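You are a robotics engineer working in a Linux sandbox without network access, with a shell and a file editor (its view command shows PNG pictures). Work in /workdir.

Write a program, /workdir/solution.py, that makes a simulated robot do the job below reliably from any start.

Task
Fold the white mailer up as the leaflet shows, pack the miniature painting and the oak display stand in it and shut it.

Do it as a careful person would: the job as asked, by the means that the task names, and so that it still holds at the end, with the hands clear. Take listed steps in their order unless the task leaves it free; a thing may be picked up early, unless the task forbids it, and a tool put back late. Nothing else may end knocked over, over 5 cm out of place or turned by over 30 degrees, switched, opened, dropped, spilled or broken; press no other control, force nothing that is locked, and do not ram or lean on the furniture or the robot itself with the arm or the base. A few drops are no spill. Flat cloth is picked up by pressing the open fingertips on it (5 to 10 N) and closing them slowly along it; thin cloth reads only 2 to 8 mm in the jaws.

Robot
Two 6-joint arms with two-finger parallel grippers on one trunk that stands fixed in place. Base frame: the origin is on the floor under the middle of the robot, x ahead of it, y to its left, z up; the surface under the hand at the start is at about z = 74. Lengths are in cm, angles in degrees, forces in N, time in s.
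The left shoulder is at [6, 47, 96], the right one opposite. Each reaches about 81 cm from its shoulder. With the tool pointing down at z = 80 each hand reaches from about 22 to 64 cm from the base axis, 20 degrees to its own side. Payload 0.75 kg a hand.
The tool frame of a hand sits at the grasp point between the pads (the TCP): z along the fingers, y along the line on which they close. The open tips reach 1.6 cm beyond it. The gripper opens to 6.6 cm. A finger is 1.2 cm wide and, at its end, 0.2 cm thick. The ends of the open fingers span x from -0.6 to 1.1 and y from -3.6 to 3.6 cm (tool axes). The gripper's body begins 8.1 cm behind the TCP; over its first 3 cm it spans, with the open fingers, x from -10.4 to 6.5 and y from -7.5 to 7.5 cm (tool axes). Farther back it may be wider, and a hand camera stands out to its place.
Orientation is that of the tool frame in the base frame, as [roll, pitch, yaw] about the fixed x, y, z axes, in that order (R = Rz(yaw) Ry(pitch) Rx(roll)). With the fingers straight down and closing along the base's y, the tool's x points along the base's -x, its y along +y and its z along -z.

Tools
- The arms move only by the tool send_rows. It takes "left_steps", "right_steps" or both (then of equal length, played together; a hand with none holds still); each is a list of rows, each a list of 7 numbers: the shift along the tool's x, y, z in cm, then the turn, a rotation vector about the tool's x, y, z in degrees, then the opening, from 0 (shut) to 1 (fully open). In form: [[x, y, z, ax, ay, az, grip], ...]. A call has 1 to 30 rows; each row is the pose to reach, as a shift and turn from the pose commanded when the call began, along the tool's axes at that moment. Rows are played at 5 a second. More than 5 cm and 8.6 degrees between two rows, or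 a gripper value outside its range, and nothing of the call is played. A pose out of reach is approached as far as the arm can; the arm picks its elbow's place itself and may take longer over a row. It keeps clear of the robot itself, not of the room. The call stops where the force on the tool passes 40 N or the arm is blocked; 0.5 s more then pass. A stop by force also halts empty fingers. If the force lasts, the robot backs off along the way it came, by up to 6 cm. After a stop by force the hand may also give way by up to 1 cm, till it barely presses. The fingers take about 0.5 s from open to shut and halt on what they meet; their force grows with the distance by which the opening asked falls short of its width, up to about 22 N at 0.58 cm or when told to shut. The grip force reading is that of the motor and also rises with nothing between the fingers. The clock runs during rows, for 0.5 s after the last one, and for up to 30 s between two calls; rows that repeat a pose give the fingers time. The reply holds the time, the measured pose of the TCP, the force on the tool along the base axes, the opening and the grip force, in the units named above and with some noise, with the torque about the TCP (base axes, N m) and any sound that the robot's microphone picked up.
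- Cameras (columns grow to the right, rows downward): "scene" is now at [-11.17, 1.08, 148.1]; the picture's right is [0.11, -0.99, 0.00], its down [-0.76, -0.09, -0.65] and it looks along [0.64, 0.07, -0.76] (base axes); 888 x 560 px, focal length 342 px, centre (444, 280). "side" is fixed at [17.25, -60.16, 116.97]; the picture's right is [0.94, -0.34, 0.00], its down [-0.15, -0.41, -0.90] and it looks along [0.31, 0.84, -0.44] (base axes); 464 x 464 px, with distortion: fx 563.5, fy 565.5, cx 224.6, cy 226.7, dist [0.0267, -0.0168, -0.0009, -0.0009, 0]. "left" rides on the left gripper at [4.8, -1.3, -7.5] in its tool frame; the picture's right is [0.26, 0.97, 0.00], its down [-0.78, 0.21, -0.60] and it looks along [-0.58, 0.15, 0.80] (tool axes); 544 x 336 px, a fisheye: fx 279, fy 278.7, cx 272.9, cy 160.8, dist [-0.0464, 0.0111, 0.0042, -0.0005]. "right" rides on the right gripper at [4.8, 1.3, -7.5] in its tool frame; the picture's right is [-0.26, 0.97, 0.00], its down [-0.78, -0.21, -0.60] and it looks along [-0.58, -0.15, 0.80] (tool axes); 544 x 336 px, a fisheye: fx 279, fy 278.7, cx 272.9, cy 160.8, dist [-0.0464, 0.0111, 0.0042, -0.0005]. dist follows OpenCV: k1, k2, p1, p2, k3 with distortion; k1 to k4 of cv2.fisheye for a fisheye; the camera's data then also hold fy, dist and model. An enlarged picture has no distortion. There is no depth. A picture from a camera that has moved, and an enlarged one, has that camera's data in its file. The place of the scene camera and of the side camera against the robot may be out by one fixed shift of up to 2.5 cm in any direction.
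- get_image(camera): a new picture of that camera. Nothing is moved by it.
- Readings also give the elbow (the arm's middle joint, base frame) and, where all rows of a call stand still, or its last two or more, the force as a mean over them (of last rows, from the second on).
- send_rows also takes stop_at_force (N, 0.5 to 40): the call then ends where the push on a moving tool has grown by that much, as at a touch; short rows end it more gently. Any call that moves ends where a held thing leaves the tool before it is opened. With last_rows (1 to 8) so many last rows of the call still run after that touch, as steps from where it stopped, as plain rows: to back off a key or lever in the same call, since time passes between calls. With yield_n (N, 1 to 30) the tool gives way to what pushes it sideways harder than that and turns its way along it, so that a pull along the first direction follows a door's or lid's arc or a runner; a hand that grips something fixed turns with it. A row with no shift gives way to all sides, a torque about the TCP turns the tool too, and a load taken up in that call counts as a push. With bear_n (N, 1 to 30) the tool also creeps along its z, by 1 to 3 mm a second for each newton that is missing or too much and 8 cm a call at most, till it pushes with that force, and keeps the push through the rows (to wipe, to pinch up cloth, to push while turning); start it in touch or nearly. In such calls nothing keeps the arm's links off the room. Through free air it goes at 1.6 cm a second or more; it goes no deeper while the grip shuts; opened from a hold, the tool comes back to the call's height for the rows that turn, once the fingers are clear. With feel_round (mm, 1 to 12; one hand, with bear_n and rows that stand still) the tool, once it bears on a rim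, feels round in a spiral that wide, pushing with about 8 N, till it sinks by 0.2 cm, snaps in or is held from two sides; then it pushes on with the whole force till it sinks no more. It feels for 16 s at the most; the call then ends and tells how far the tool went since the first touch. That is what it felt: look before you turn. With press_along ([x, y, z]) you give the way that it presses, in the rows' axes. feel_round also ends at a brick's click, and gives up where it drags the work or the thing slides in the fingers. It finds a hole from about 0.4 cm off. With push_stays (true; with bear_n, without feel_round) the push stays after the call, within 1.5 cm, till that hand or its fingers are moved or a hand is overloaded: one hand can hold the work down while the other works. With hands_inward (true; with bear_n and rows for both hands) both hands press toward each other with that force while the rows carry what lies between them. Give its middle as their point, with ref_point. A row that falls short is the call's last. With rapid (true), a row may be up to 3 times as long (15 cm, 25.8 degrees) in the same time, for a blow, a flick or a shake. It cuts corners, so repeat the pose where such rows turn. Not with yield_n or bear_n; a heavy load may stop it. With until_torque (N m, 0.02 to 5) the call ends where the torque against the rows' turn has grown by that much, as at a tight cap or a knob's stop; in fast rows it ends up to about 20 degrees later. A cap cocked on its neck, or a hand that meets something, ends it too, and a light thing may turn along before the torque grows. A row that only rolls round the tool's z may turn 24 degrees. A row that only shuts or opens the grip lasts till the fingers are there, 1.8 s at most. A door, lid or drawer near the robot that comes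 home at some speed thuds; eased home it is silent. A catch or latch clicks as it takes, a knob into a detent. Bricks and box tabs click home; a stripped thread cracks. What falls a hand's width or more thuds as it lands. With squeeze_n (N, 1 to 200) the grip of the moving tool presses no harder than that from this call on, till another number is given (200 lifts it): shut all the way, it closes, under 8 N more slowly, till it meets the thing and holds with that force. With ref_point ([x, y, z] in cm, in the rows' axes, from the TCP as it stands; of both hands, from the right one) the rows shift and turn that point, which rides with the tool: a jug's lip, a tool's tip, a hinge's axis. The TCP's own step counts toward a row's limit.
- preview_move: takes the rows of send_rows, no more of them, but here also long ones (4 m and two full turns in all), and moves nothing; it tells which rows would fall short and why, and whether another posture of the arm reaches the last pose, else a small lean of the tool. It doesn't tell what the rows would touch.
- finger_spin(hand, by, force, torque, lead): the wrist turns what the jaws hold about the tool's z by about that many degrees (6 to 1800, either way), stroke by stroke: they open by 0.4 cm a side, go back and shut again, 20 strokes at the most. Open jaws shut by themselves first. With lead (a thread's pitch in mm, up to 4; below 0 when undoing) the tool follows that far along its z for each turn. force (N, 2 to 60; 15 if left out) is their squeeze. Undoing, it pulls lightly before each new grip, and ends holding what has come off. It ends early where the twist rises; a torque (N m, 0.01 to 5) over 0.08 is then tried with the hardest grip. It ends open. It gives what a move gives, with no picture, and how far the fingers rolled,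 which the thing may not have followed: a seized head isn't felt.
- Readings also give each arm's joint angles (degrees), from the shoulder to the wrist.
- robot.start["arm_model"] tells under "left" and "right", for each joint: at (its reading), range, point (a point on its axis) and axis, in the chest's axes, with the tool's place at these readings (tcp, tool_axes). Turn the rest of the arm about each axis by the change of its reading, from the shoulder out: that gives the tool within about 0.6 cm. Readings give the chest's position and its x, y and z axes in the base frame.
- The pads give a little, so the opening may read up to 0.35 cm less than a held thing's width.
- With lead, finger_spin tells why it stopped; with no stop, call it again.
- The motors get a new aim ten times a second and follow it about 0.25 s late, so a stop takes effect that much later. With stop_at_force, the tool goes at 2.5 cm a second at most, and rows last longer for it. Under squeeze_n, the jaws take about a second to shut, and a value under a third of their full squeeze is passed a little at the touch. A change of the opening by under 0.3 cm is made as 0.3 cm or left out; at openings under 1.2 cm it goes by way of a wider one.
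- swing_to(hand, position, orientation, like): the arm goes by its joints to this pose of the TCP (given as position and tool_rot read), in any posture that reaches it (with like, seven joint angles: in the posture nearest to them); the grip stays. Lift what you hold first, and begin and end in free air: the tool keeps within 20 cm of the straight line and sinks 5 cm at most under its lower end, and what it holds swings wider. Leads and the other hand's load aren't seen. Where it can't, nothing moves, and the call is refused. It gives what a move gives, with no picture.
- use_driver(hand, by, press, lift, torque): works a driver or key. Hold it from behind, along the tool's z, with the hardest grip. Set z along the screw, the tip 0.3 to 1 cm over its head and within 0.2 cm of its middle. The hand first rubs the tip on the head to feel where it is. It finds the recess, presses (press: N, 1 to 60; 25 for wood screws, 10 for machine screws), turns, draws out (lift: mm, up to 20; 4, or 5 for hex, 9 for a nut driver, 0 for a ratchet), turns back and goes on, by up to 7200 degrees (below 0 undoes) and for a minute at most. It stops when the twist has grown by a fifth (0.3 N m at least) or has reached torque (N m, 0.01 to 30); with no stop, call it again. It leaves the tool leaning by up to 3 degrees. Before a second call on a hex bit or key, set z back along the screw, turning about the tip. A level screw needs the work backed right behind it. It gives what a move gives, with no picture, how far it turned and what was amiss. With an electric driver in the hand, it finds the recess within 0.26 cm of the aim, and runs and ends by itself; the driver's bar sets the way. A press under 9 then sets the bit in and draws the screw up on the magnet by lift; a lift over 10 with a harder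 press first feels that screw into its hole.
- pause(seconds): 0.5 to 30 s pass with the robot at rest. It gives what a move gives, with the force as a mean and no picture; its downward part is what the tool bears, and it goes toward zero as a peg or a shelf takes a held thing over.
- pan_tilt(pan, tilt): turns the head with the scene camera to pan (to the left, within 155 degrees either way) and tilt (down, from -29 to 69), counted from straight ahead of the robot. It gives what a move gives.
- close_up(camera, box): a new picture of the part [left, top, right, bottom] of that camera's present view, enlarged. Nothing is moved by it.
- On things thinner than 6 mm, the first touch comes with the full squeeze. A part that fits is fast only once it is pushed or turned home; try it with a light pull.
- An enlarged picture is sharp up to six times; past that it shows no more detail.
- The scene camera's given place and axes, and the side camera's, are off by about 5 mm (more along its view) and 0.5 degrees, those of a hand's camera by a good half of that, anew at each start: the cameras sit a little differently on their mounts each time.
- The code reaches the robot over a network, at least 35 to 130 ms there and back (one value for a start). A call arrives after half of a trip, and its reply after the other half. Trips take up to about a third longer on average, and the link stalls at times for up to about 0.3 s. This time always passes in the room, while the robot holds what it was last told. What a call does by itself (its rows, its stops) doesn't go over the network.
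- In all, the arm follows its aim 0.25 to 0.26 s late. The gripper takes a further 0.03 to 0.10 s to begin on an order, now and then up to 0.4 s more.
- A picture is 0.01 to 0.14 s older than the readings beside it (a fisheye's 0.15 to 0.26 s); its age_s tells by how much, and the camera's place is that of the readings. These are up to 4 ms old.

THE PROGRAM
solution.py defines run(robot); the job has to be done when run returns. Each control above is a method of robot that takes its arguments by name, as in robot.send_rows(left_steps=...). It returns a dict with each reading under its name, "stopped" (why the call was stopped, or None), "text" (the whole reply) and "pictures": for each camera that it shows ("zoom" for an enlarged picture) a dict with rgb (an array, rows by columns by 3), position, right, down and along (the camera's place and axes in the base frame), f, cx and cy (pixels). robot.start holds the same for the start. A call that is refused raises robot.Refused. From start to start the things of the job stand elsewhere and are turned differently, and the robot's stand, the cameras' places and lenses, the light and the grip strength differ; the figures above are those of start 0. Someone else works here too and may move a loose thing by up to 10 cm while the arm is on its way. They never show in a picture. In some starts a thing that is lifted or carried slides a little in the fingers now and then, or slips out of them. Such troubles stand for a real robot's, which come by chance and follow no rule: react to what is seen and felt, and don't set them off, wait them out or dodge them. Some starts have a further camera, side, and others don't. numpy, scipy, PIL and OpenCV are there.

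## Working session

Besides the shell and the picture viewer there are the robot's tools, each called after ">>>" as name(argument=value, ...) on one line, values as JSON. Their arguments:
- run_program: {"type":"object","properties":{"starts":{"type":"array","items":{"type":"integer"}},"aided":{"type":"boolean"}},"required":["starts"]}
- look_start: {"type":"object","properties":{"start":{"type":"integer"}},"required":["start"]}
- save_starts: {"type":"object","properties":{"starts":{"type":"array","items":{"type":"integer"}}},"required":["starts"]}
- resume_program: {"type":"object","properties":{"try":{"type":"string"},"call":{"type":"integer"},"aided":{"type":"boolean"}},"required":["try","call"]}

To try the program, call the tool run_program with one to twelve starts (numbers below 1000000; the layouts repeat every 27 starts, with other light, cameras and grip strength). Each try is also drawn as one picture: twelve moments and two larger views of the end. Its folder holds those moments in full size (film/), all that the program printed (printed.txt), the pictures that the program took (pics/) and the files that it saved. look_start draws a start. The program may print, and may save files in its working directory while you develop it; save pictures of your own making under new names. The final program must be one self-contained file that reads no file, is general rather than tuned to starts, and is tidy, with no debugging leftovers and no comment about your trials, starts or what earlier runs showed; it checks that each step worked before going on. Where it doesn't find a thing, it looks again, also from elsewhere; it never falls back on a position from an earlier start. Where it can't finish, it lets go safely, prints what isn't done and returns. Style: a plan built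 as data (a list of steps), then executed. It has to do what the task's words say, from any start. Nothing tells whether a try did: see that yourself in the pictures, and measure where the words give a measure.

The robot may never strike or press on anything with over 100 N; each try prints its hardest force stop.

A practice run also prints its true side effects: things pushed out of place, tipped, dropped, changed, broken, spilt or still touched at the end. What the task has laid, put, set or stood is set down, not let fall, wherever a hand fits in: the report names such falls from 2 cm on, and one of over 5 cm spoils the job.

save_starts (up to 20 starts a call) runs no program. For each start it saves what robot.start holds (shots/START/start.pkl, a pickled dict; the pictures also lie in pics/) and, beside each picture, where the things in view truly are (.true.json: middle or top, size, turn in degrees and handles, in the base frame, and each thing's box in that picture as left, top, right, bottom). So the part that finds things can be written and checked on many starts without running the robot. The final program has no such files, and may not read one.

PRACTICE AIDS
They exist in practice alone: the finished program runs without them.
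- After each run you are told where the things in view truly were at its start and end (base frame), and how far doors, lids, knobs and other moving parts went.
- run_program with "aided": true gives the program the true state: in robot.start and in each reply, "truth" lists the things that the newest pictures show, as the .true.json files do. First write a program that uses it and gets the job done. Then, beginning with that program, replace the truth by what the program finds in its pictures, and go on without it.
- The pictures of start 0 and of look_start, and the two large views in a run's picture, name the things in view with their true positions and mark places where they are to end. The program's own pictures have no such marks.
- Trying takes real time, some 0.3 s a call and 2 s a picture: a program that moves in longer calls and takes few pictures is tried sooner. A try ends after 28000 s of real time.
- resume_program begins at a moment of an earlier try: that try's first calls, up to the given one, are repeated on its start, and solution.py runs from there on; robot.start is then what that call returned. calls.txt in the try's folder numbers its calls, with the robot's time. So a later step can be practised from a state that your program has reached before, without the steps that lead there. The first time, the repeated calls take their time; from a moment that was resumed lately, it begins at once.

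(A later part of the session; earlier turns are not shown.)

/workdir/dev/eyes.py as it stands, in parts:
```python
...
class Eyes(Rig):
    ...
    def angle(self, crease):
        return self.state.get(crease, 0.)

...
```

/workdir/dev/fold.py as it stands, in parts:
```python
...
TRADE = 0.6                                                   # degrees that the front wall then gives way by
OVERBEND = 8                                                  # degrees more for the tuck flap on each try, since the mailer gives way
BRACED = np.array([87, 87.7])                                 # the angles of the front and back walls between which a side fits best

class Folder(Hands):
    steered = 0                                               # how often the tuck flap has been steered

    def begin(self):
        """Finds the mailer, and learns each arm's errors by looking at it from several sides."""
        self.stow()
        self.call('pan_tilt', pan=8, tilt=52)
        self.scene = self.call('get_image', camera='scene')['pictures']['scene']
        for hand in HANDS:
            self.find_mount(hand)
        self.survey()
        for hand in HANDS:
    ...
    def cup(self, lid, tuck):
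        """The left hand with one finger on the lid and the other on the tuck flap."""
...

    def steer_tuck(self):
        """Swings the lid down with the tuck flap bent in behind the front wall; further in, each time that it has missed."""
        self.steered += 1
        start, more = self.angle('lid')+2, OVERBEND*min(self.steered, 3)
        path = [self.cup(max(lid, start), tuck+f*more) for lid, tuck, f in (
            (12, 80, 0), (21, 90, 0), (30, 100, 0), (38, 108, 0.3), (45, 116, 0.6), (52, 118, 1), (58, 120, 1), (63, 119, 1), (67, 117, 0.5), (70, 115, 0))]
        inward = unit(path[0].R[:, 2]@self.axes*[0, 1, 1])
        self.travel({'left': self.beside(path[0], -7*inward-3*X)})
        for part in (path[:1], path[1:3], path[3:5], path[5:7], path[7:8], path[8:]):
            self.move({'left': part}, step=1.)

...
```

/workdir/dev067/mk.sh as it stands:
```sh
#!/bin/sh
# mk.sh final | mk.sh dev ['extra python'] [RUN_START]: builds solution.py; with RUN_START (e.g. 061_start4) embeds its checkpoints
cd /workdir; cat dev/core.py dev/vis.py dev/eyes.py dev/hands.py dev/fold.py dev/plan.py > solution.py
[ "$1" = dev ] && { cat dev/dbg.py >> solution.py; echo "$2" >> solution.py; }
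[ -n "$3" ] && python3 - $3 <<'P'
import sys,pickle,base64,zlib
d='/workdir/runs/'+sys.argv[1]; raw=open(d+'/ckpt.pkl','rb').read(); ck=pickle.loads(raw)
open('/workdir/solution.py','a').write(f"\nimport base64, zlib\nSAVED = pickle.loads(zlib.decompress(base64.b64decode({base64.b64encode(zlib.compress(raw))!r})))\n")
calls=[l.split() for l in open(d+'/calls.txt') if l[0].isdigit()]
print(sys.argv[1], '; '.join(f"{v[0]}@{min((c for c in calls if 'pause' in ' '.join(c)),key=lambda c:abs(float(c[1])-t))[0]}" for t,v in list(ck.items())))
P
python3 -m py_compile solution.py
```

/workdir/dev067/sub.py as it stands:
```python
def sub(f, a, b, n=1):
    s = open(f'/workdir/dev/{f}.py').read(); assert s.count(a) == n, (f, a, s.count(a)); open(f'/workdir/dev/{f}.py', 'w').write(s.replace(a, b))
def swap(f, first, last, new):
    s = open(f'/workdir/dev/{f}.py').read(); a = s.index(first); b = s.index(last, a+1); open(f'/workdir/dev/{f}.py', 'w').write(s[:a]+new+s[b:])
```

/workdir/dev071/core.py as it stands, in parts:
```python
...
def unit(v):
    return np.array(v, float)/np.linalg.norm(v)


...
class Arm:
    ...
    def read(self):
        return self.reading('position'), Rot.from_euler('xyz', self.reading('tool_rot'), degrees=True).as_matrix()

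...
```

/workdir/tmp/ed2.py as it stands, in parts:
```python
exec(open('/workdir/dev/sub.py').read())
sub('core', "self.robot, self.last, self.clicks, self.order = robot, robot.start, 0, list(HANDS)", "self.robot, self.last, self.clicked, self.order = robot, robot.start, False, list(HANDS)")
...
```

>>> resume_program(try="068_start27", call=679, aided=true)

```text
start 27: the program ran to its end; ended at 1412 s after 38 calls; force stops 0; side effects: none; picture: runs/077_start27/film.png
truly, at the start (base frame, cm): white mailer middle [28.0, 10.6, 74.1], turned -113.0 degrees; miniature painting middle [29.4, 47.2, 74.9], turned 117.0 degrees; white mailer inside top [28.4, 10.4, 74.3], turned -113.0 degrees; oak display stand middle [42.0, -13.7, 74.8], turned 179.0 degrees; white mailer right back ear middle [31.4, -3.3, 74.1], turned to 0.0 degrees (shut 90.0, open 0.0); white mailer right outer wall middle [23.3, -0.7, 74.1], turned to -0.0 degrees (shut 90.0, open 0.0); white mailer right wall top middle [22.0, -3.8, 74.1], turned to 0.0 degrees (shut 90.0, open 0.0); white mailer right inner wall middle [20.7, -6.7, 74.1], turned to 0.0 degrees (shut 90.0, open 0.0); white mailer back wall middle [36.0, 7.3, 74.1], turned to -0.0 degrees (shut 90.0, open 0.0); white mailer right lid wing middle [39.8, -5.6, 74.1], turned to 0.0 degrees (shut 90.0, open 0.0); white mailer right front ear middle [15.8, 3.3, 74.1], turned to -0.0 degrees (shut 90.0, open 0.0); white mailer lid middle [43.8, 4.0, 74.1], turned to -0.0 degrees (shut 90.0, open 0.0); white mailer front wall middle [20.1, 13.9, 74.1], turned to 0.0 degrees (shut 90.0, open 0.0); white mailer left inner wall middle [35.3, 27.9, 74.1], turned to 0.0 degrees (shut 90.0, open 0.0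); white mailer left wall top middle [34.1, 25.0, 74.1], turned to 0.0 degrees (shut 90.0, open 0.0); white mailer left back ear middle [40.3, 17.9, 74.1], turned to 0.0 degrees (shut 90.0, open 0.0)
truly, at the end (base frame, cm): white mailer middle [38.2, 4.7, 74.1], turned -91.0 degrees; miniature painting middle [38.6, 7.6, 75.2], turned -1.0 degrees; white mailer left wall top middle [38.3, 13.7, 80.1], turned to 79.8 degrees (shut 90.0, open 0.0); white mailer left outer wall middle [38.3, 14.1, 77.1], turned to 89.6 degrees (shut 90.0, open 0.0); white mailer left front ear middle [35.1, 13.8, 77.0], turned to 89.5 degrees (shut 90.0, open 0.0); white mailer left inner wall middle [38.3, 13.4, 77.3], turned to 99.4 degrees (shut 90.0, open 0.0); white mailer left lid wing middle [38.3, 12.8, 77.7], turned to 93.0 degrees (shut 90.0, open 0.0); white mailer right wall top middle [38.0, -4.3, 80.1], turned to 80.6 degrees (shut 90.0, open 0.0); white mailer right outer wall middle [38.0, -4.6, 77.1], turned to 89.6 degrees (shut 90.0, open 0.0); white mailer right front ear middle [34.8, -4.2, 77.0], turned to 89.5 degrees (shut 90.0, open 0.0); white mailer right inner wall middle [38.0, -3.9, 77.3], turned to 98.6 degrees (shut 90.0, open 0.0); white mailer right lid wing middle [38.1, -3.2, 77.7], turned to 96.7 degrees (shut 90.0, open 0.0); paint rag middle [48.6, -54.8, 92.3], its own corners [[48.4, -56.4, 91.4], [41.8, -64.9, 91.1], [35.6, -49.0, 91.6], [59.3, -46.1, 91.3]], 49% lying open; white mailer lid middle [38.2, 4.7, 79.8], turned to 91.1 degrees (shut 90.0, open 0.0); white mailer front wall middle [32.5, 4.8, 77.1], turned to 89.2 degrees (shut 90.0, open 0.0); white mailer tuck flap middle [32.8, 4.8, 77.0], turned to 88.5 degrees (shut 90.0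, open 0.0)
truly, parts that move: white mailer right back ear turns from 90 (shut) to 0 (open) degrees: 0 at the start, 0 to 0 on the way, 0 at the end; white mailer right outer wall turns from 90 (shut) to 0 (open) degrees: -0 at the start, -0 to 90.4 on the way, 89.6 at the end; white mailer right wall top turns from 90 (shut) to 0 (open) degrees: 0 at the start, 0 to 80.6 on the way, 80.6 at the end; white mailer right inner wall turns from 90 (shut) to 0 (open) degrees: 0 at the start, 0 to 99 on the way, 98.6 at the end; white mailer back wall turns from 90 (shut) to 0 (open) degrees: -0 at the start, -0 to 91.3 on the way, 91.3 at the end; white mailer right lid wing turns from 90 (shut) to 0 (open) degrees: 0 at the start, 0 to 97.4 on the way, 96.7 at the end; white mailer right front ear turns from 90 (shut) to 0 (open) degrees: -0 at the start, -0 to 90 on the way, 89.5 at the end; white mailer lid turns from 90 (shut) to 0 (open) degrees: -0 at the start, -0.8 to 91.2 on the way, 91.1 at the end
All done.
```

```bash
cd /workdir && cut -c1-190 runs/077_start27/log.txt | head -64; ls runs/077_start27/pics | grep png
```

```text
resumed 1317.5 1317.5
== 24 shut the lid t=1318
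1322 press_side:6 r 15.09,0.97,9.94 m-0.1,0.0,0.1 gap0.0 g0 F8,-10,5 box 38.0,4.6,-90 b=90 f=90 Lin=99 Lout=90 Ltop=80 LW=93 Rin=99 Rout=90 Rtop=80 RW=97 tuck=50 painting 38.5,7.5,75.2,0 sta
  look#1 right ok 35 0.32 err 0.13,0.01,-0.04,0.09,-0.11,-0.31 at 37.94,4.32,-90.21 off -0.1,-0.3,-0.2 lid=0/-1 tuck=46/50 LW=93/93 RW=99/97
1325 press_side:8 r 9.05,0.96,6.99 m0.0,0.0,0.0 gap0.0 g0 F9,-9,5 LbE=90 LfE=90
1327 press_side:9 r 8.96,0.95,6.33 m0.1,0.1,-0.0 gap0.0 g0 F3,-4,15 
1332 steer_tuck:3 l -4.46,9.03,19.45 o22.65 m-0.0,-0.1,-0.1 gap5.06 g0 F-9,-18,0 
1334 steer_tuck:5 l -1.51,4.60,14.42 o17.64 m0.0,-0.1,-0.5 gap5.08 g1 F1,5,7 lid=11 tuck=70
1336 steer_tuck:5 l -1.30,2.00,13.46 o14.37 m-0.2,0.1,-0.3 gap4.39 g2 F8,12,-2 lid=28 tuck=97
1338 steer_tuck:5 l -1.21,-0.69,11.63 o10.56 m-0.3,0.3,-0.4 gap3.7 g3 F2,3,6 lid=50 tuck=111
  look#2 scene ok 109 0.60 err -0.11,-0.11,0.00,0.00,-0.00,0.21 at 38.01,4.42,-90.42 off 0.0,-0.2,-0.4 lid=52/50 tuck=112/111
1340 steer_tuck:5 l -1.21,-0.82,11.52 o10.38 m-0.3,0.5,-0.3 gap3.28 g2 F4,2,8 RfE=90 tuck=118
  look#3 scene ok 105 0.58 err -0.11,-0.12,-0.00,0.00,-0.00,0.20 at 38.02,4.43,-90.42 off 0.0,-0.2,-0.4 lid=52/51 tuck=112/118
1342 steer_tuck:5 l -1.21,-0.70,11.51 o10.24 m-0.3,0.3,-0.3 gap3.11 g4 F-0,-3,8 tuck=124
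  look#4 scene ok 106 0.58 err -0.14,-0.13,-0.00,0.00,-0.00,0.31 at 38.04,4.43,-90.52 off -0.1,-0.2,-0.5 lid=52/51 tuck=112/125
  ! send_rows ['stopped in row 1 (left hand): the held thing left the tool; the commanded pose is now the measured one']
1345 steer_tuck:5 l -1.32,-0.59,11.49 o10.23 m-0.2,0.2,-0.3 gap2.71 g2 F3,1,5 box 38.1,4.7,-91 tuck=133 stand 39.2,1.6,75.1,180
  look#5 scene ok 93 0.55 err -0.27,-0.11,-0.00,-0.00,-0.00,0.59 at 38.12,4.40,-90.80 off 0.0,-0.3,0.2 lid=52/51 tuck=112/133
  ! send_rows ['stopped in row 2 (left hand): the held thing left the tool; the commanded pose is now the measured one']
1348 steer_tuck:5 l -1.36,-1.08,10.87 o9.43 m-0.1,0.2,-0.3 gap2.54 g3 F2,2,8 lid=56 tuck=136
1349 steer_tuck:5 l -1.29,-1.40,10.39 o8.81 m-0.2,0.1,-0.4 gap2.52 g3 F3,4,7 lid=60
1350 steer_tuck:5 l -1.40,-1.66,9.62 o7.51 m-0.1,-0.0,-0.5 gap3.63 g3 F-0,0,6 lid=66 tuck=116
1353 shut:10 l -1.52,-2.03,8.04 o7.47 m0.0,0.1,0.3 gap6.59 g0 F-2,-1,-6 lid=78 tuck=99
1354 shut:14 l -1.36,-2.24,7.30 o6.72 m-0.1,0.0,-0.0 gap6.59 g0 F2,3,7 lid=84 tuck=95
1355 shut:14 l -1.41,-2.28,6.49 o5.92 m-0.1,-0.0,-0.0 gap6.59 g0 F2,1,8 lid=90 tuck=90
1356 shut:14 l -1.52,-2.49,6.31 o5.76 m0.0,0.2,0.2 gap6.59 g0 F3,3,10 
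  wait 
1372 rise:2 l -1.51,-2.28,13.48 o12.93 m0.0,-0.0,0.5 gap6.59 g0 F-2,-1,-7 
1374 leave:2 r 16.14,1.00,9.90 m-0.1,0.0,0.4 gap0.0 g0 F-8,11,-8 
  wait 
1410 aside:3 l -26.79,-2.19,18.89 m0.1,0.1,0.1 gap6.59 g0 F0,-1,-9 | r 31.22,-1.78,18.90 m0.1,-0.0,0.1 gap6.57 g0 F-4,10,-4 
  look#6 scene ok 162 0.86 err 0.00,0.01,0.00,0.00,-0.00,-0.18 at 38.15,4.44,-90.91 off -0.0,-0.3,0.1 f=88/89 b=93/91 lid=93/91
# All done.
end x=38 y=5 yaw=-91 tilt=0 LW=93 Ltop=80 Lout=90 Lin=99 RW=97 Rtop=81 tuck=88 Rout=90 Rin=99 lid=91 f=89 b=91 LfE=90 LbE=90 RfE=90
746_right.png
753_zoom.png
755_zoom.png
757_zoom.png
761_zoom.png
777_zoom.png
779_zoom.png
```

```bash
cd /workdir && python3 - <<'P'
exec(open('dev/sub.py').read())
sub('fold', "OVERBEND = 8                                                  # degrees more for the tuck flap on each try, since the mailer gives way\n", "")
sub('fold', "    steered = 0                                               # how often the tuck flap has been steered\n\n", "")
swap('fold', "    def steer_tuck(self):", "        inward = unit(", '''    def steer_tuck(self):
        """Swings the lid down with the tuck flap bent well in behind the front wall."""
        path = [self.cup(max(lid, self.angle('lid')+2), tuck) for lid, tuck in (
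            (12, 80), (21, 90), (30, 100), (38, 110), (45, 121), (52, 133), (58, 136), (63, 135), (67, 126), (70, 115))]
''')
P
sed -n 1,14p dev/fold.py; python3 dev/mock.py 4 24 25; sh dev/mk.sh dev
```

```text
# ---------------------------------------------------------------- folding
PULL = 0.41                                                   # degrees that a bracing hand tilts by, for each degree of the back wall
TRADE = 0.6                                                   # degrees that the front wall then gives way by
BRACED = np.array([87, 87.7])                                 # the angles of the front and back walls between which a side fits best


class Folder(Hands):
    def begin(self):
        """Finds the mailer, and learns each arm's errors by looking at it from several sides."""
        self.stow()
        self.call('pan_tilt', pan=8, tilt=52)
        self.scene = self.call('get_image', camera='scene')['pictures']['scene']
```

>>> run_program(starts=[1015,1043,1071,1099,1127,1155,1183,1211,1239,1267,1295,1324], aided=true)

```text
start 1015: the program ran to its end; ended at 1334 s after 695 calls; force stops 1, the hardest at 40 N; side effects: none; picture: runs/078_start1015/film.png
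truly, at the start (base frame, cm): white mailer middle [34.3, 12.6, 74.1], turned -111.0 degrees; miniature painting middle [27.1, 37.5, 74.9], turned -57.0 degrees; white mailer inside top [34.7, 12.4, 74.3], turned -111.0 degrees; oak display stand middle [39.7, -15.2, 74.8], turned -173.0 degrees; white mailer right wall top middle [28.8, -2.0, 74.1], turned to 0.0 degrees (shut 90.0, open 0.0); white mailer right outer wall middle [29.9, 1.1, 74.1], turned to -0.0 degrees (shut 90.0, open 0.0); white mailer right inner wall middle [27.6, -5.0, 74.1], turned to 0.0 degrees (shut 90.0, open 0.0); white mailer left inner wall middle [41.1, 30.1, 74.1], turned to 0.0 degrees (shut 90.0, open 0.0); white mailer right front ear middle [22.3, 4.9, 74.1], turned to -0.0 degrees (shut 90.0, open 0.0); white mailer right back ear middle [38.1, -1.2, 74.1], turned to 0.0 degrees (shut 90.0, open 0.0); white mailer left wall top middle [39.9, 27.1, 74.1], turned to 0.0 degrees (shut 90.0, open 0.0); white mailer left outer wall middle [38.8, 24.1, 74.1], turned to 0.0 degrees (shut 90.0, open 0.0); white mailer left front ear middle [30.6, 26.3, 74.1], turned to -0.0 degrees (shut 90.0, open 0.0); white mailer front wall middle [26.3, 15.6, 74.1], turned to -0.0 degrees (shut 90.0, open 0.0); white mailer back wall middle [42.4, 9.5, 74.1], turned to -0.0 degrees (shut 90.0, open 0.0); white mailer right lid wing middle [46.6, -3.2, 74.1], turned to 0.0 degrees (shut 90.0, open 0.0)
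truly, at the end (base frame, cm): white mailer middle [37.2, 4.2, 74.1], turned -90.0 degrees; miniature painting middle [37.6, 6.9, 75.2], turned -180.0 degrees; white mailer inside top [37.6, 4.2, 74.3], turned -90.0 degrees; oak display stand middle [37.9, 0.9, 75.1], turned 0.0 degrees; white mailer left wall top middle [37.2, 13.2, 80.1], turned to 79.7 degrees (shut 90.0, open 0.0); white mailer left outer wall middle [37.2, 13.5, 77.1], turned to 89.6 degrees (shut 90.0, open 0.0); white mailer left inner wall middle [37.2, 12.8, 77.3], turned to 99.5 degrees (shut 90.0, open 0.0); white mailer left front ear middle [34.0, 13.2, 77.0], turned to 89.5 degrees (shut 90.0, open 0.0); white mailer left lid wing middle [37.2, 12.1, 77.7], turned to 96.7 degrees (shut 90.0, open 0.0); white mailer left back ear middle [40.3, 13.2, 76.9], turned to 89.5 degrees (shut 90.0, open 0.0); white mailer right wall top middle [37.2, -4.9, 80.1], turned to 80.3 degrees (shut 90.0, open 0.0); white mailer right outer wall middle [37.2, -5.2, 77.1], turned to 89.6 degrees (shut 90.0, open 0.0); white mailer right front ear middle [34.0, -4.9, 77.0], turned to 89.5 degrees (shut 90.0, open 0.0); white mailer right inner wall middle [37.2, -4.5, 77.3], turned to 98.9 degrees (shut 90.0, open 0.0); white mailer right back ear middle [40.3, -4.8, 76.9], turned to 89.5 degrees (shut 90.0, open 0.0); white mailer right lid wing middle [37.3, -3.8, 77.7], turned to 96.7 degrees (shut 90.0, open 0.0)
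truly, parts that move: white mailer right wall top turns from 90 (shut) to 0 (open) degrees: 0 at the start, 0 to 98.9 on the way, 80.3 at the end; white mailer right outer wall turns from 90 (shut) to 0 (open) degrees: -0 at the start, -0.1 to 90.4 on the way, 89.6 at the end; white mailer right inner wall turns from 90 (shut) to 0 (open) degrees: 0 at the start, 0 to 108.6 on the way, 98.9 at the end; white mailer left inner wall turns from 90 (shut) to 0 (open) degrees: 0 at the start, 0 to 109.2 on the way, 99.5 at the end; white mailer right front ear turns from 90 (shut) to 0 (open) degrees: -0 at the start, -5.7 to 137.7 on the way, 89.5 at the end; white mailer right back ear turns from 90 (shut) to 0 (open) degrees: 0 at the start, -1.2 to 136.6 on the way, 89.5 at the end; white mailer left wall top turns from 90 (shut) to 0 (open) degrees: 0 at the start, -0.2 to 97.8 on the way, 79.7 at the end; white mailer left outer wall turns from 90 (shut) to 0 (open) degrees: 0 at the start, -0.1 to 90.4 on the way, 89.6 at the end
Try 1 to fold and lock the left side: stopped in row 2 (left hand): the force on the tool passed its limit at 40 N (the readings are from after the stop); the commanded pose is now the measured one
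All done.

start 1043: the program ran to its end; ended at 1342 s after 689 calls; force stops 0; side effects: none; picture: runs/078_start1043/film.png
truly, at the start (base frame, cm): white mailer middle [29.1, 8.7, 74.1], turned -112.0 degrees; miniature painting middle [42.1, 37.2, 74.9], turned -59.0 degrees; white mailer inside top [29.5, 8.6, 74.3], turned -112.0 degrees; oak display stand middle [38.9, -20.9, 74.8], turned -100.0 degrees; white mailer right back ear middle [32.8, -5.1, 74.1], turned to 0.0 degrees (shut 90.0, open 0.0); white mailer right lid wing middle [41.2, -7.2, 74.1], turned to 0.0 degrees (shut 90.0, open 0.0); white mailer right outer wall middle [24.6, -2.7, 74.1], turned to -0.0 degrees (shut 90.0, open 0.0); white mailer back wall middle [37.1, 5.6, 74.1], turned to -0.0 degrees (shut 90.0, open 0.0); white mailer right wall top middle [23.4, -5.8, 74.1], turned to 0.0 degrees (shut 90.0, open 0.0); white mailer lid middle [45.0, 2.5, 74.1], turned to -0.0 degrees (shut 90.0, open 0.0); white mailer right inner wall middle [22.2, -8.8, 74.1], turned to 0.0 degrees (shut 90.0, open 0.0); white mailer tuck flap middle [52.5, -0.5, 74.1], turned to -0.0 degrees (shut 90.0, open 0.0); white mailer left inner wall middle [36.0, 26.2, 74.1], turned to 0.0 degrees (shut 90.0, open 0.0); white mailer right front ear middle [17.0, 1.2, 74.1], turned to -0.0 degrees (shut 90.0, open 0.0); white mailer left wall top middle [34.8, 23.2, 74.1], turned to 0.0 degrees (shut 90.0, open 0.0); white mailer left outer wall middle [33.6, 20.2, 74.1], turned to -0.0 degrees (shut 90.0, open 0.0)
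truly, at the end (base frame, cm): white mailer middle [37.6, 4.4, 74.1], turned -89.0 degrees; miniature painting middle [38.0, 7.2, 75.2], turned -179.0 degrees; white mailer inside top [38.0, 4.4, 74.3], turned -89.0 degrees; oak display stand middle [38.8, 1.3, 75.1], turned -179.0 degrees; white mailer left wall top middle [37.4, 13.4, 80.1], turned to 80.1 degrees (shut 90.0, open 0.0); white mailer left outer wall middle [37.4, 13.7, 77.1], turned to 89.6 degrees (shut 90.0, open 0.0); white mailer left inner wall middle [37.5, 13.0, 77.3], turned to 99.1 degrees (shut 90.0, open 0.0); white mailer left front ear middle [34.2, 13.3, 77.0], turned to 89.5 degrees (shut 90.0, open 0.0); white mailer left lid wing middle [37.5, 12.4, 77.7], turned to 94.2 degrees (shut 90.0, open 0.0); white mailer left back ear middle [40.5, 13.5, 76.9], turned to 89.5 degrees (shut 90.0, open 0.0); white mailer right wall top middle [37.8, -4.6, 80.1], turned to 81.4 degrees (shut 90.0, open 0.0); white mailer right outer wall middle [37.8, -5.0, 77.1], turned to 89.6 degrees (shut 90.0, open 0.0); white mailer right front ear middle [34.6, -4.7, 77.0], turned to 89.5 degrees (shut 90.0, open 0.0); white mailer right inner wall middle [37.8, -4.3, 77.3], turned to 97.9 degrees (shut 90.0, open 0.0); white mailer right lid wing middle [37.9, -3.6, 77.7], turned to 95.0 degrees (shut 90.0, open 0.0); white mailer right back ear middle [40.9, -4.6, 76.9], turned to 89.5 degrees (shut 90.0, open 0.0)
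truly, parts that move: white mailer right back ear turns from 90 (shut) to 0 (open) degrees: 0 at the start, -1.3 to 139.3 on the way, 89.5 at the end; white mailer right lid wing turns from 90 (shut) to 0 (open) degrees: 0 at the start, -0.1 to 162.3 on the way, 95 at the end; white mailer right outer wall turns from 90 (shut) to 0 (open) degrees: -0 at the start, -0.1 to 90.4 on the way, 89.6 at the end; white mailer back wall turns from 90 (shut) to 0 (open) degrees: -0 at the start, -0 to 137.4 on the way, 91.3 at the end; white mailer right wall top turns from 90 (shut) to 0 (open) degrees: 0 at the start, 0 to 98.2 on the way, 81.4 at the end; white mailer lid turns from 90 (shut) to 0 (open) degrees: -0 at the start, -2.7 to 91.2 on the way, 91.1 at the end; white mailer right inner wall turns from 90 (shut) to 0 (open) degrees: 0 at the start, 0 to 107.8 on the way, 97.9 at the end; white mailer tuck flap turns from 90 (shut) to 0 (open) degrees: -0 at the start, -0 to 132 on the way, 88.5 at the end
All done.

start 1071: the program ran to its end; ended at 1505 s after 765 calls; force stops 0; side effects: none; picture: runs/078_start1071/film.png
truly, at the start (base frame, cm): white mailer middle [28.9, 15.0, 74.1], turned -122.0 degrees; miniature painting middle [32.8, 42.5, 74.9], turned 77.0 degrees; white mailer inside top [29.3, 14.8, 74.3], turned -122.0 degrees; oak display stand middle [41.1, -13.1, 74.8], turned 19.0 degrees; white mailer left inner wall middle [39.0, 30.9, 74.1], turned to 0.0 degrees (shut 90.0, open 0.0); white mailer left wall top middle [37.3, 28.2, 74.1], turned to 0.0 degrees (shut 90.0, open 0.0); white mailer left outer wall middle [35.5, 25.4, 74.1], turned to -0.0 degrees (shut 90.0, open 0.0); white mailer left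 front ear middle [27.9, 29.3, 74.1], turned to -0.0 degrees (shut 90.0, open 0.0); white mailer right back ear middle [30.0, 0.8, 74.1], turned to 0.0 degrees (shut 90.0, open 0.0); white mailer left back ear middle [42.2, 20.2, 74.1], turned to 0.0 degrees (shut 90.0, open 0.0); white mailer right outer wall middle [22.4, 4.6, 74.1], turned to -0.0 degrees (shut 90.0, open 0.0); white mailer right wall top middle [20.6, 1.8, 74.1], turned to 0.0 degrees (shut 90.0, open 0.0); white mailer right lid wing middle [37.9, -2.9, 74.1], turned to 0.0 degrees (shut 90.0, open 0.0); white mailer right inner wall middle [18.9, -0.9, 74.1], turned to 0.0 degrees (shut 90.0, open 0.0); white mailer back wall middle [36.2, 10.4, 74.1], turned to -0.0 degrees (shut 90.0, open 0.0); white mailer lid middle [43.3, 5.9, 74.1], turned to -0.0 degrees (shut 90.0, open 0.0)
truly, at the end (base frame, cm): white mailer middle [37.9, 4.8, 74.1], turned -90.0 degrees; miniature painting middle [38.3, 7.8, 75.2], turned -180.0 degrees; white mailer inside top [38.3, 4.8, 74.3], turned -90.0 degrees; oak display stand middle [39.1, 1.9, 75.1], turned 0.0 degrees; white mailer left wall top middle [37.8, 13.8, 80.1], turned to 79.7 degrees (shut 90.0, open 0.0); white mailer left outer wall middle [37.8, 14.2, 77.1], turned to 89.6 degrees (shut 90.0, open 0.0); white mailer left front ear middle [34.7, 13.8, 77.0], turned to 89.5 degrees (shut 90.0, open 0.0); white mailer left inner wall middle [37.8, 13.5, 77.3], turned to 99.5 degrees (shut 90.0, open 0.0); white mailer left lid wing middle [37.9, 12.8, 77.7], turned to 95.0 degrees (shut 90.0, open 0.0); white mailer left back ear middle [40.9, 13.8, 76.9], turned to 89.5 degrees (shut 90.0, open 0.0); paint rag middle [48.6, -49.8, 92.3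], its own corners [[48.4, -51.4, 91.4], [41.8, -59.9, 91.1], [35.6, -44.0, 91.6], [59.3, -41.1, 91.3]], 49% lying open; white mailer right wall top middle [37.9, -4.2, 80.1], turned to 81.3 degrees (shut 90.0, open 0.0); white mailer right outer wall middle [37.9, -4.5, 77.1], turned to 89.6 degrees (shut 90.0, open 0.0); white mailer right front ear middle [34.7, -4.2, 77.0], turned to 89.5 degrees (shut 90.0, open 0.0); white mailer right inner wall middle [37.9, -3.8, 77.3], turned to 97.9 degrees (shut 90.0, open 0.0); white mailer right back ear middle [41.0, -4.2, 76.9], turned to 89.5 degrees (shut 90.0, open 0.0)
truly, parts that move: white mailer left inner wall turns from 90 (shut) to 0 (open) degrees: 0 at the start, 0 to 109.5 on the way, 99.5 at the end; white mailer left wall top turns from 90 (shut) to 0 (open) degrees: 0 at the start, -0.2 to 97.9 on the way, 79.7 at the end; white mailer left outer wall turns from 90 (shut) to 0 (open) degrees: -0 at the start, -0 to 90.4 on the way, 89.6 at the end; white mailer left front ear turns from 90 (shut) to 0 (open) degrees: -0 at the start, -6.7 to 146.2 on the way, 89.5 at the end; white mailer right back ear turns from 90 (shut) to 0 (open) degrees: 0 at the start, -1.3 to 139.8 on the way, 89.5 at the end; white mailer left back ear turns from 90 (shut) to 0 (open) degrees: 0 at the start, -4.7 to 139.5 on the way, 89.5 at the end; white mailer right outer wall turns from 90 (shut) to 0 (open) degrees: -0 at the start, -0 to 90.4 on the way, 89.6 at the end; white mailer right wall top turns from 90 (shut) to 0 (open) degrees: 0 at the start, -0.1 to 98.1 on the way, 81.3 at the end
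All done.

start 1099: the program ran to its end; ended at 1417 s after 719 calls; force stops 0; side effects: none; picture: runs/078_start1099/film.png
truly, at the start (base frame, cm): white mailer middle [32.3, 6.8, 74.1], turned -110.0 degrees; miniature painting middle [52.6, 30.0, 74.9], turned 148.0 degrees; white mailer inside top [32.6, 6.7, 74.3], turned -110.0 degrees; oak display stand middle [33.9, -21.3, 74.8], turned -28.0 degrees; white mailer left inner wall middle [38.7, 24.5, 74.1], turned to 0.0 degrees (shut 90.0, open 0.0); white mailer right back ear middle [36.3, -6.9, 74.1], turned to 0.0 degrees (shut 90.0, open 0.0); white mailer left wall top middle [37.6, 21.4, 74.1], turned to 0.0 degrees (shut 90.0, open 0.0); white mailer right outer wall middle [28.1, -4.8, 74.1], turned to -0.0 degrees (shut 90.0, open 0.0); white mailer left outer wall middle [36.4, 18.4, 74.1], turned to -0.0 degrees (shut 90.0, open 0.0); white mailer right wall top middle [27.0, -7.9, 74.1], turned to 0.0 degrees (shut 90.0, open 0.0); white mailer right inner wall middle [25.9, -10.9, 74.1], turned to 0.0 degrees (shut 90.0, open 0.0); white mailer left front ear middle [28.2, 20.5, 74.1], turned to -0.0 degrees (shut 90.0, open 0.0); white mailer right lid wing middle [44.9, -8.8, 74.1], turned to 0.0 degrees (shut 90.0, open 0.0); white mailer back wall middle [40.4, 3.9, 74.1], turned to -0.0 degrees (shut 90.0, open 0.0); white mailer left back ear middle [44.1, 14.7, 74.1], turned to 0.0 degrees (shut 90.0, open 0.0); white mailer right front ear middle [20.4, -1.1, 74.1], turned to -0.0 degrees (shut 90.0, open 0.0)
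truly, at the end (base frame, cm): white mailer middle [37.2, 4.1, 74.1], turned -90.0 degrees; miniature painting middle [37.4, 7.2, 75.2], turned 1.0 degrees; white mailer inside top [37.6, 4.1, 74.3], turned -90.0 degrees; oak display stand middle [38.1, 0.7, 75.1], turned 0.0 degrees; white mailer left wall top middle [37.2, 13.1, 80.1], turned to 78.9 degrees (shut 90.0, open 0.0); white mailer left outer wall middle [37.2, 13.4, 77.1], turned to 89.6 degrees (shut 90.0, open 0.0); white mailer left front ear middle [34.0, 13.1, 77.0], turned to 89.5 degrees (shut 90.0, open 0.0); white mailer left inner wall middle [37.2, 12.7, 77.3], turned to 100.2 degrees (shut 90.0, open 0.0); white mailer left lid wing middle [37.2, 12.1, 77.7], turned to 94.2 degrees (shut 90.0, open 0.0); white mailer left back ear middle [40.3, 13.1, 76.9], turned to 89.5 degrees (shut 90.0, open 0.0); white mailer right wall top middle [37.2, -4.9, 80.1], turned to 80.2 degrees (shut 90.0, open 0.0); white mailer right outer wall middle [37.2, -5.3, 77.1], turned to 89.6 degrees (shut 90.0, open 0.0); white mailer right front ear middle [34.0, -4.9, 77.0], turned to 89.5 degrees (shut 90.0, open 0.0); white mailer right inner wall middle [37.2, -4.6, 77.3], turned to 99.0 degrees (shut 90.0, open 0.0); white mailer right back ear middle [40.3, -4.9, 76.9], turned to 89.5 degrees (shut 90.0, open 0.0); white mailer right lid wing middle [37.2, -3.9, 77.7], turned to 96.1 degrees (shut 90.0, open 0.0)
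truly, parts that move: white mailer left inner wall turns from 90 (shut) to 0 (open) degrees: 0 at the start, 0 to 110.2 on the way, 100.2 at the end; white mailer right back ear turns from 90 (shut) to 0 (open) degrees: 0 at the start, -1.2 to 136.1 on the way, 89.5 at the end; white mailer left wall top turns from 90 (shut) to 0 (open) degrees: 0 at the start, -0.2 to 92 on the way, 78.9 at the end; white mailer right outer wall turns from 90 (shut) to 0 (open) degrees: -0 at the start, -0.1 to 90.4 on the way, 89.6 at the end; white mailer left outer wall turns from 90 (shut) to 0 (open) degrees: -0 at the start, -0.1 to 90.4 on the way, 89.6 at the end; white mailer right wall top turns from 90 (shut) to 0 (open) degrees: 0 at the start, -0.3 to 98 on the way, 80.2 at the end; white mailer right inner wall turns from 90 (shut) to 0 (open) degrees: 0 at the start, 0 to 107.8 on the way, 99 at the end; white mailer left front ear turns from 90 (shut) to 0 (open) degrees: -0 at the start, -6.7 to 145.3 on the way, 89.5 at the end
All done.

start 1127: the program ran to its end; ended at 1337 s after 705 calls; force stops 0; side effects: none; picture: runs/078_start1127/film.png
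truly, at the start (base frame, cm): white mailer middle [34.6, 16.7, 74.1], turned -109.0 degrees; miniature painting middle [42.9, 51.7, 74.9], turned -26.0 degrees; white mailer inside top [35.0, 16.5, 74.3], turned -109.0 degrees; oak display stand middle [33.7, -27.3, 74.8], turned 5.0 degrees; white mailer left inner wall middle [40.9, 34.4, 74.1], turned to 0.0 degrees (shut 90.0, open 0.0); white mailer left wall top middle [39.8, 31.4, 74.1], turned to 0.0 degrees (shut 90.0, open 0.0); white mailer left outer wall middle [38.7, 28.3, 74.1], turned to -0.0 degrees (shut 90.0, open 0.0); white mailer left front ear middle [30.4, 30.3, 74.1], turned to -0.0 degrees (shut 90.0, open 0.0); white mailer left back ear middle [46.4, 24.7, 74.1], turned to 0.0 degrees (shut 90.0, open 0.0); white mailer right inner wall middle [28.3, -1.1, 74.1], turned to 0.0 degrees (shut 90.0, open 0.0); white mailer right wall top middle [29.4, 2.0, 74.1], turned to 0.0 degrees (shut 90.0, open 0.0); white mailer right outer wall middle [30.5, 5.1, 74.1], turned to -0.0 degrees (shut 90.0, open 0.0); white mailer right back ear middle [38.7, 3.0, 74.1], turned to 0.0 degrees (shut 90.0, open 0.0); white mailer right front ear middle [22.8, 8.7, 74.1], turned to -0.0 degrees (shut 90.0, open 0.0); white mailer left lid wing middle [54.2, 20.7, 74.1], turned to 0.0 degrees (shut 90.0, open 0.0); white mailer front wall middle [26.5, 19.5, 74.1], turned to 0.0 degrees (shut 90.0, open 0.0)
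truly, at the end (base frame, cm): white mailer middle [37.8, 3.6, 74.1], turned -90.0 degrees; miniature painting middle [38.2, 6.4, 75.2], turned -180.0 degrees; white mailer inside top [38.2, 3.6, 74.3], turned -90.0 degrees; oak display stand middle [38.9, 0.2, 75.1], turned 1.0 degrees; white mailer left wall top middle [37.8, 12.6, 80.1], turned to 80.6 degrees (shut 90.0, open 0.0); white mailer left outer wall middle [37.8, 13.0, 77.1], turned to 89.6 degrees (shut 90.0, open 0.0); white mailer left front ear middle [34.6, 12.6, 77.0], turned to 89.5 degrees (shut 90.0, open 0.0); white mailer left inner wall middle [37.8, 12.2, 77.3], turned to 98.6 degrees (shut 90.0, open 0.0); white mailer left lid wing middle [37.8, 11.6, 77.7], turned to 96.6 degrees (shut 90.0, open 0.0); white mailer left back ear middle [40.9, 12.6, 76.9], turned to 89.5 degrees (shut 90.0, open 0.0); white mailer right wall top middle [37.8, -5.4, 80.1], turned to 82.3 degrees (shut 90.0, open 0.0); white mailer right outer wall middle [37.8, -5.8, 77.1], turned to 89.6 degrees (shut 90.0, open 0.0); white mailer right front ear middle [34.6, -5.4, 77.0], turned to 89.5 degrees (shut 90.0, open 0.0); white mailer right inner wall middle [37.8, -5.0, 77.2], turned to 96.9 degrees (shut 90.0, open 0.0); white mailer right lid wing middle [37.9, -4.5, 77.7], turned to 93.9 degrees (shut 90.0, open 0.0); white mailer right back ear middle [40.9, -5.4, 76.9], turned to 89.5 degrees (shut 90.0, open 0.0)
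truly, parts that move: white mailer left inner wall turns from 90 (shut) to 0 (open) degrees: 0 at the start, 0 to 109 on the way, 98.6 at the end; white mailer left wall top turns from 90 (shut) to 0 (open) degrees: 0 at the start, -0.1 to 97.9 on the way, 80.6 at the end; white mailer left outer wall turns from 90 (shut) to 0 (open) degrees: -0 at the start, -0 to 90.4 on the way, 89.6 at the end; white mailer left front ear turns from 90 (shut) to 0 (open) degrees: -0 at the start, -5.3 to 142.8 on the way, 89.5 at the end; white mailer left back ear turns from 90 (shut) to 0 (open) degrees: 0 at the start, -5.8 to 140.1 on the way, 89.5 at the end; white mailer right inner wall turns from 90 (shut) to 0 (open) degrees: 0 at the start, 0 to 107.9 on the way, 96.9 at the end; white mailer right wall top turns from 90 (shut) to 0 (open) degrees: 0 at the start, -0.2 to 98.1 on the way, 82.3 at the end; white mailer right outer wall turns from 90 (shut) to 0 (open) degrees: -0 at the start, -0 to 90.4 on the way, 89.6 at the end
Try 1 to move the painting clear of the folding: the miniature painting is not where it was
All done.

start 1155: the program ran to its end; ended at 1312 s after 682 calls; force stops 0; side effects: none; picture: runs/078_start1155/film.png
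truly, at the start (base frame, cm): white mailer middle [31.5, 5.0, 74.1], turned -116.0 degrees; miniature painting middle [27.5, 32.6, 74.9], turned 97.0 degrees; white mailer inside top [31.9, 4.8, 74.3], turned -116.0 degrees; oak display stand middle [45.0, -23.4, 74.8], turned -98.0 degrees; white mailer right back ear middle [34.1, -9.1, 74.1], turned to 0.0 degrees (shut 90.0, open 0.0); white mailer right lid wing middle [42.3, -11.9, 74.1], turned to 0.0 degrees (shut 90.0, open 0.0); white mailer right outer wall middle [26.1, -6.1, 74.1], turned to -0.0 degrees (shut 90.0, open 0.0); white mailer right wall top middle [24.6, -9.0, 74.1], turned to 0.0 degrees (shut 90.0, open 0.0); white mailer right inner wall middle [23.2, -11.9, 74.1], turned to 0.0 degrees (shut 90.0, open 0.0); white mailer back wall middle [39.3, 1.2, 74.1], turned to -0.0 degrees (shut 90.0, open 0.0); white mailer left inner wall middle [39.8, 21.9, 74.1], turned to 0.0 degrees (shut 90.0, open 0.0); white mailer lid middle [46.8, -2.5, 74.1], turned to -0.0 degrees (shut 90.0, open 0.0); white mailer left wall top middle [38.4, 19.0, 74.1], turned to 0.0 degrees (shut 90.0, open 0.0); white mailer right front ear middle [18.9, -1.6, 74.1], turned to -0.0 degrees (shut 90.0, open 0.0); white mailer left outer wall middle [36.9, 16.0, 74.1], turned to -0.0 degrees (shut 90.0, open 0.0); white mailer left front ear middle [29.0, 19.0, 74.1], turned to -0.0 degrees (shut 90.0, open 0.0)
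truly, at the end (base frame, cm): white mailer middle [37.7, 4.0, 74.1], turned -89.0 degrees; miniature painting middle [38.1, 7.0, 75.2], turned 1.0 degrees; white mailer inside top [38.1, 4.0, 74.3], turned -89.0 degrees; oak display stand middle [38.8, 0.6, 75.1], turned -179.0 degrees; white mailer left wall top middle [37.6, 13.1, 80.1], turned to 80.1 degrees (shut 90.0, open 0.0); white mailer left outer wall middle [37.5, 13.4, 77.1], turned to 89.6 degrees (shut 90.0, open 0.0); white mailer left front ear middle [34.4, 13.0, 77.0], turned to 89.5 degrees (shut 90.0, open 0.0); white mailer left inner wall middle [37.6, 12.7, 77.3], turned to 99.1 degrees (shut 90.0, open 0.0); white mailer left lid wing middle [37.6, 12.1, 77.7], turned to 95.0 degrees (shut 90.0, open 0.0); white mailer left back ear middle [40.6, 13.1, 76.9], turned to 89.5 degrees (shut 90.0, open 0.0); white mailer right wall top middle [37.9, -5.0, 80.1], turned to 79.7 degrees (shut 90.0, open 0.0); white mailer right outer wall middle [37.9, -5.3, 77.1], turned to 89.6 degrees (shut 90.0, open 0.0); white mailer right front ear middle [34.7, -5.0, 77.0], turned to 89.5 degrees (shut 90.0, open 0.0); white mailer right inner wall middle [37.9, -4.6, 77.3], turned to 99.5 degrees (shut 90.0, open 0.0); white mailer right lid wing middle [37.9, -4.0, 77.7], turned to 95.1 degrees (shut 90.0, open 0.0); white mailer right back ear middle [41.0, -4.9, 76.9], turned to 89.5 degrees (shut 90.0, open 0.0)
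truly, parts that move: white mailer right back ear turns from 90 (shut) to 0 (open) degrees: 0 at the start, -1.2 to 134.1 on the way, 89.5 at the end; white mailer right lid wing turns from 90 (shut) to 0 (open) degrees: 0 at the start, 0 to 158.9 on the way, 95.1 at the end; white mailer right outer wall turns from 90 (shut) to 0 (open) degrees: -0 at the start, -0.1 to 90.4 on the way, 89.6 at the end; white mailer right wall top turns from 90 (shut) to 0 (open) degrees: 0 at the start, -0.2 to 98.1 on the way, 79.7 at the end; white mailer right inner wall turns from 90 (shut) to 0 (open) degrees: 0 at the start, 0 to 110.6 on the way, 99.5 at the end; white mailer back wall turns from 90 (shut) to 0 (open) degrees: -0 at the start, -0 to 139.3 on the way, 91.3 at the end; white mailer left inner wall turns from 90 (shut) to 0 (open) degrees: 0 at the start, 0 to 109.1 on the way, 99.1 at the end; white mailer lid turns from 90 (shut) to 0 (open) degrees: -0 at the start, -1.1 to 91.2 on the way, 91.1 at the end
All done.

start 1183: the program ran to its end; ended at 1588 s after 831 calls; force stops 0; side effects: none; picture: runs/078_start1183/film.png
truly, at the start (base frame, cm): white mailer middle [32.5, 12.2, 74.1], turned -95.0 degrees; miniature painting middle [48.7, 51.2, 74.9], turned -148.0 degrees; white mailer inside top [32.9, 12.2, 74.3], turned -95.0 degrees; oak display stand middle [41.1, -14.8, 74.8], turned -143.0 degrees; white mailer right outer wall middle [31.3, 0.0, 74.1], turned to -0.0 degrees (shut 90.0, open 0.0); white mailer right wall top middle [31.0, -3.3, 74.1], turned to 0.0 degrees (shut 90.0, open 0.0); white mailer right back ear middle [39.8, 0.0, 74.1], turned to 0.0 degrees (shut 90.0, open 0.0); white mailer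 right inner wall middle [30.7, -6.5, 74.1], turned to 0.0 degrees (shut 90.0, open 0.0); white mailer right front ear middle [23.0, 1.6, 74.1], turned to -0.0 degrees (shut 90.0, open 0.0); white mailer right lid wing middle [48.6, 0.3, 74.1], turned to 0.0 degrees (shut 90.0, open 0.0); white mailer back wall middle [41.1, 11.4, 74.1], turned to -0.0 degrees (shut 90.0, open 0.0); white mailer left inner wall middle [34.3, 31.0, 74.1], turned to 0.0 degrees (shut 90.0, open 0.0); white mailer front wall middle [24.0, 13.0, 74.1], turned to 0.0 degrees (shut 90.0, open 0.0); white mailer lid middle [49.5, 10.6, 74.1], turned to -0.0 degrees (shut 90.0, open 0.0); white mailer left wall top middle [34.0, 27.7, 74.1], turned to 0.0 degrees (shut 90.0, open 0.0); white mailer left back ear middle [42.0, 22.9, 74.1], turned to 0.0 degrees (shut 90.0, open 0.0)
truly, at the end (base frame, cm): white mailer middle [37.5, 5.2, 74.1], turned -88.0 degrees; miniature painting middle [37.8, 8.1, 75.2], turned 3.0 degrees; white mailer inside top [37.9, 5.2, 74.3], turned -88.0 degrees; oak display stand middle [38.6, 2.2, 75.1], turned -177.0 degrees; white mailer left wall top middle [37.2, 14.2, 80.1], turned to 79.0 degrees (shut 90.0, open 0.0); white mailer left outer wall middle [37.2, 14.5, 77.1], turned to 89.6 degrees (shut 90.0, open 0.0); white mailer left inner wall middle [37.2, 13.8, 77.3], turned to 100.2 degrees (shut 90.0, open 0.0); white mailer left front ear middle [34.0, 14.1, 77.0], turned to 89.5 degrees (shut 90.0, open 0.0); white mailer left lid wing middle [37.3, 13.3, 77.7], turned to 93.1 degrees (shut 90.0, open 0.0); white mailer left back ear middle [40.3, 14.3, 76.9], turned to 89.5 degrees (shut 90.0, open 0.0); white mailer right wall top middle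 [37.9, -3.8, 80.1], turned to 80.1 degrees (shut 90.0, open 0.0); white mailer right outer wall middle [37.9, -4.2, 77.1], turned to 89.6 degrees (shut 90.0, open 0.0); white mailer right front ear middle [34.7, -3.9, 77.0], turned to 89.5 degrees (shut 90.0, open 0.0); white mailer right inner wall middle [37.9, -3.4, 77.3], turned to 99.1 degrees (shut 90.0, open 0.0); white mailer right lid wing middle [37.9, -2.9, 77.7], turned to 92.6 degrees (shut 90.0, open 0.0); white mailer right back ear middle [41.0, -3.7, 76.9], turned to 89.5 degrees (shut 90.0, open 0.0)
truly, parts that move: white mailer right outer wall turns from 90 (shut) to 0 (open) degrees: -0 at the start, -0.1 to 90.4 on the way, 89.6 at the end; white mailer right wall top turns from 90 (shut) to 0 (open) degrees: 0 at the start, 0 to 98.1 on the way, 80.1 at the end; white mailer right back ear turns from 90 (shut) to 0 (open) degrees: 0 at the start, -1.3 to 138.8 on the way, 89.5 at the end; white mailer right inner wall turns from 90 (shut) to 0 (open) degrees: 0 at the start, -0.1 to 108.4 on the way, 99.1 at the end; white mailer right front ear turns from 90 (shut) to 0 (open) degrees: -0 at the start, -6.9 to 141.8 on the way, 89.5 at the end; white mailer right lid wing turns from 90 (shut) to 0 (open) degrees: 0 at the start, -0.4 to 157.4 on the way, 92.6 at the end; white mailer back wall turns from 90 (shut) to 0 (open) degrees: -0 at the start, -0 to 138.6 on the way, 91.2 at the end; white mailer left inner wall turns from 90 (shut) to 0 (open) degrees: 0 at the start, 0 to 109.8 on the way, 100.2 at the end
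Try 1 to fold and lock the left side: the front and back walls do not stay upright
Try 2 to fold and lock the left side: the front and back walls do not stand upright
All done.

start 1211: the program ran to its end; ended at 1339 s after 685 calls; force stops 0; side effects: none; picture: runs/078_start1211/film.png
truly, at the start (base frame, cm): white mailer middle [29.7, 11.9, 74.1], turned -56.0 degrees; miniature painting middle [37.8, 42.6, 74.9], turned -68.0 degrees; white mailer inside top [30.0, 12.1, 74.3], turned -56.0 degrees; oak display stand middle [28.2, -10.3, 74.8], turned -159.0 degrees; white mailer right front ear middle [29.1, -2.3, 74.1], turned to -0.0 degrees (shut 90.0, open 0.0); white mailer front wall middle [22.6, 7.1, 74.1], turned to 0.0 degrees (shut 90.0, open 0.0); white mailer right outer wall middle [36.6, 1.7, 74.1], turned to -0.0 degrees (shut 90.0, open 0.0); white mailer right wall top middle [38.4, -1.0, 74.1], turned to 0.0 degrees (shut 90.0, open 0.0); white mailer right inner wall middle [40.2, -3.7, 74.1], turned to 0.0 degrees (shut 90.0, open 0.0); white mailer right back ear middle [43.1, 7.1, 74.1], turned to 0.0 degrees (shut 90.0, open 0.0); white mailer back wall middle [36.8, 16.7, 74.1], turned to -0.0 degrees (shut 90.0, open 0.0); white mailer left front ear middle [16.3, 16.7, 74.1], turned to -0.0 degrees (shut 90.0, open 0.0); white mailer left outer wall middle [22.8, 22.1, 74.1], turned to -0.0 degrees (shut 90.0, open 0.0); white mailer left lid wing middle [38.1, 30.1, 74.1], turned to 0.0 degrees (shut 90.0, open 0.0); white mailer left back ear middle [30.3, 26.2, 74.1], turned to 0.0 degrees (shut 90.0, open 0.0); white mailer left wall top middle [21.0, 24.8, 74.1], turned to 0.0 degrees (shut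 90.0, open 0.0)
truly, at the end (base frame, cm): white mailer middle [37.1, 4.1, 74.1], turned -90.0 degrees; miniature painting middle [37.5, 6.9, 75.2], turned 180.0 degrees; white mailer inside top [37.5, 4.1, 74.3], turned -90.0 degrees; oak display stand middle [38.1, 0.7, 75.1], turned -179.0 degrees; white mailer left wall top middle [37.1, 13.1, 80.1], turned to 79.7 degrees (shut 90.0, open 0.0); white mailer left outer wall middle [37.1, 13.5, 77.1], turned to 89.6 degrees (shut 90.0, open 0.0); white mailer left front ear middle [33.9, 13.1, 77.0], turned to 89.5 degrees (shut 90.0, open 0.0); white mailer left inner wall middle [37.1, 12.8, 77.3], turned to 99.5 degrees (shut 90.0, open 0.0); white mailer left lid wing middle [37.1, 12.1, 77.7], turned to 96.4 degrees (shut 90.0, open 0.0); white mailer left back ear middle [40.2, 13.1, 76.9], turned to 89.5 degrees (shut 90.0, open 0.0); white mailer right wall top middle [37.1, -4.9, 80.1], turned to 80.6 degrees (shut 90.0, open 0.0); white mailer right outer wall middle [37.1, -5.2, 77.1], turned to 89.6 degrees (shut 90.0, open 0.0); white mailer right front ear middle [33.9, -4.9, 77.0], turned to 89.5 degrees (shut 90.0, open 0.0); white mailer right inner wall middle [37.1, -4.5, 77.3], turned to 98.6 degrees (shut 90.0, open 0.0); white mailer right lid wing middle [37.1, -3.9, 77.7], turned to 94.7 degrees (shut 90.0, open 0.0); white mailer right back ear middle [40.2, -4.9, 76.9], turned to 89.5 degrees (shut 90.0, open 0.0)
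truly, parts that move: white mailer right front ear turns from 90 (shut) to 0 (open) degrees: -0 at the start, -6.2 to 145.5 on the way, 89.5 at the end; white mailer front wall turns from 90 (shut) to 0 (open) degrees: 0 at the start, 0 to 139 on the way, 89.2 at the end; white mailer right outer wall turns from 90 (shut) to 0 (open) degrees: -0 at the start, -0 to 90.4 on the way, 89.6 at the end; white mailer right wall top turns from 90 (shut) to 0 (open) degrees: 0 at the start, -0.1 to 98 on the way, 80.6 at the end; white mailer right inner wall turns from 90 (shut) to 0 (open) degrees: 0 at the start, 0 to 107.7 on the way, 98.6 at the end; white mailer right back ear turns from 90 (shut) to 0 (open) degrees: 0 at the start, -1.3 to 133.4 on the way, 89.5 at the end; white mailer back wall turns from 90 (shut) to 0 (open) degrees: -0 at the start, -0 to 140 on the way, 91.3 at the end; white mailer left front ear turns from 90 (shut) to 0 (open) degrees: -0 at the start, -6.2 to 145.3 on the way, 89.5 at the end
All done.

start 1239: the program ran to its end; ended at 1441 s after 757 calls; force stops 0; side effects: none; picture: runs/078_start1239/film.png
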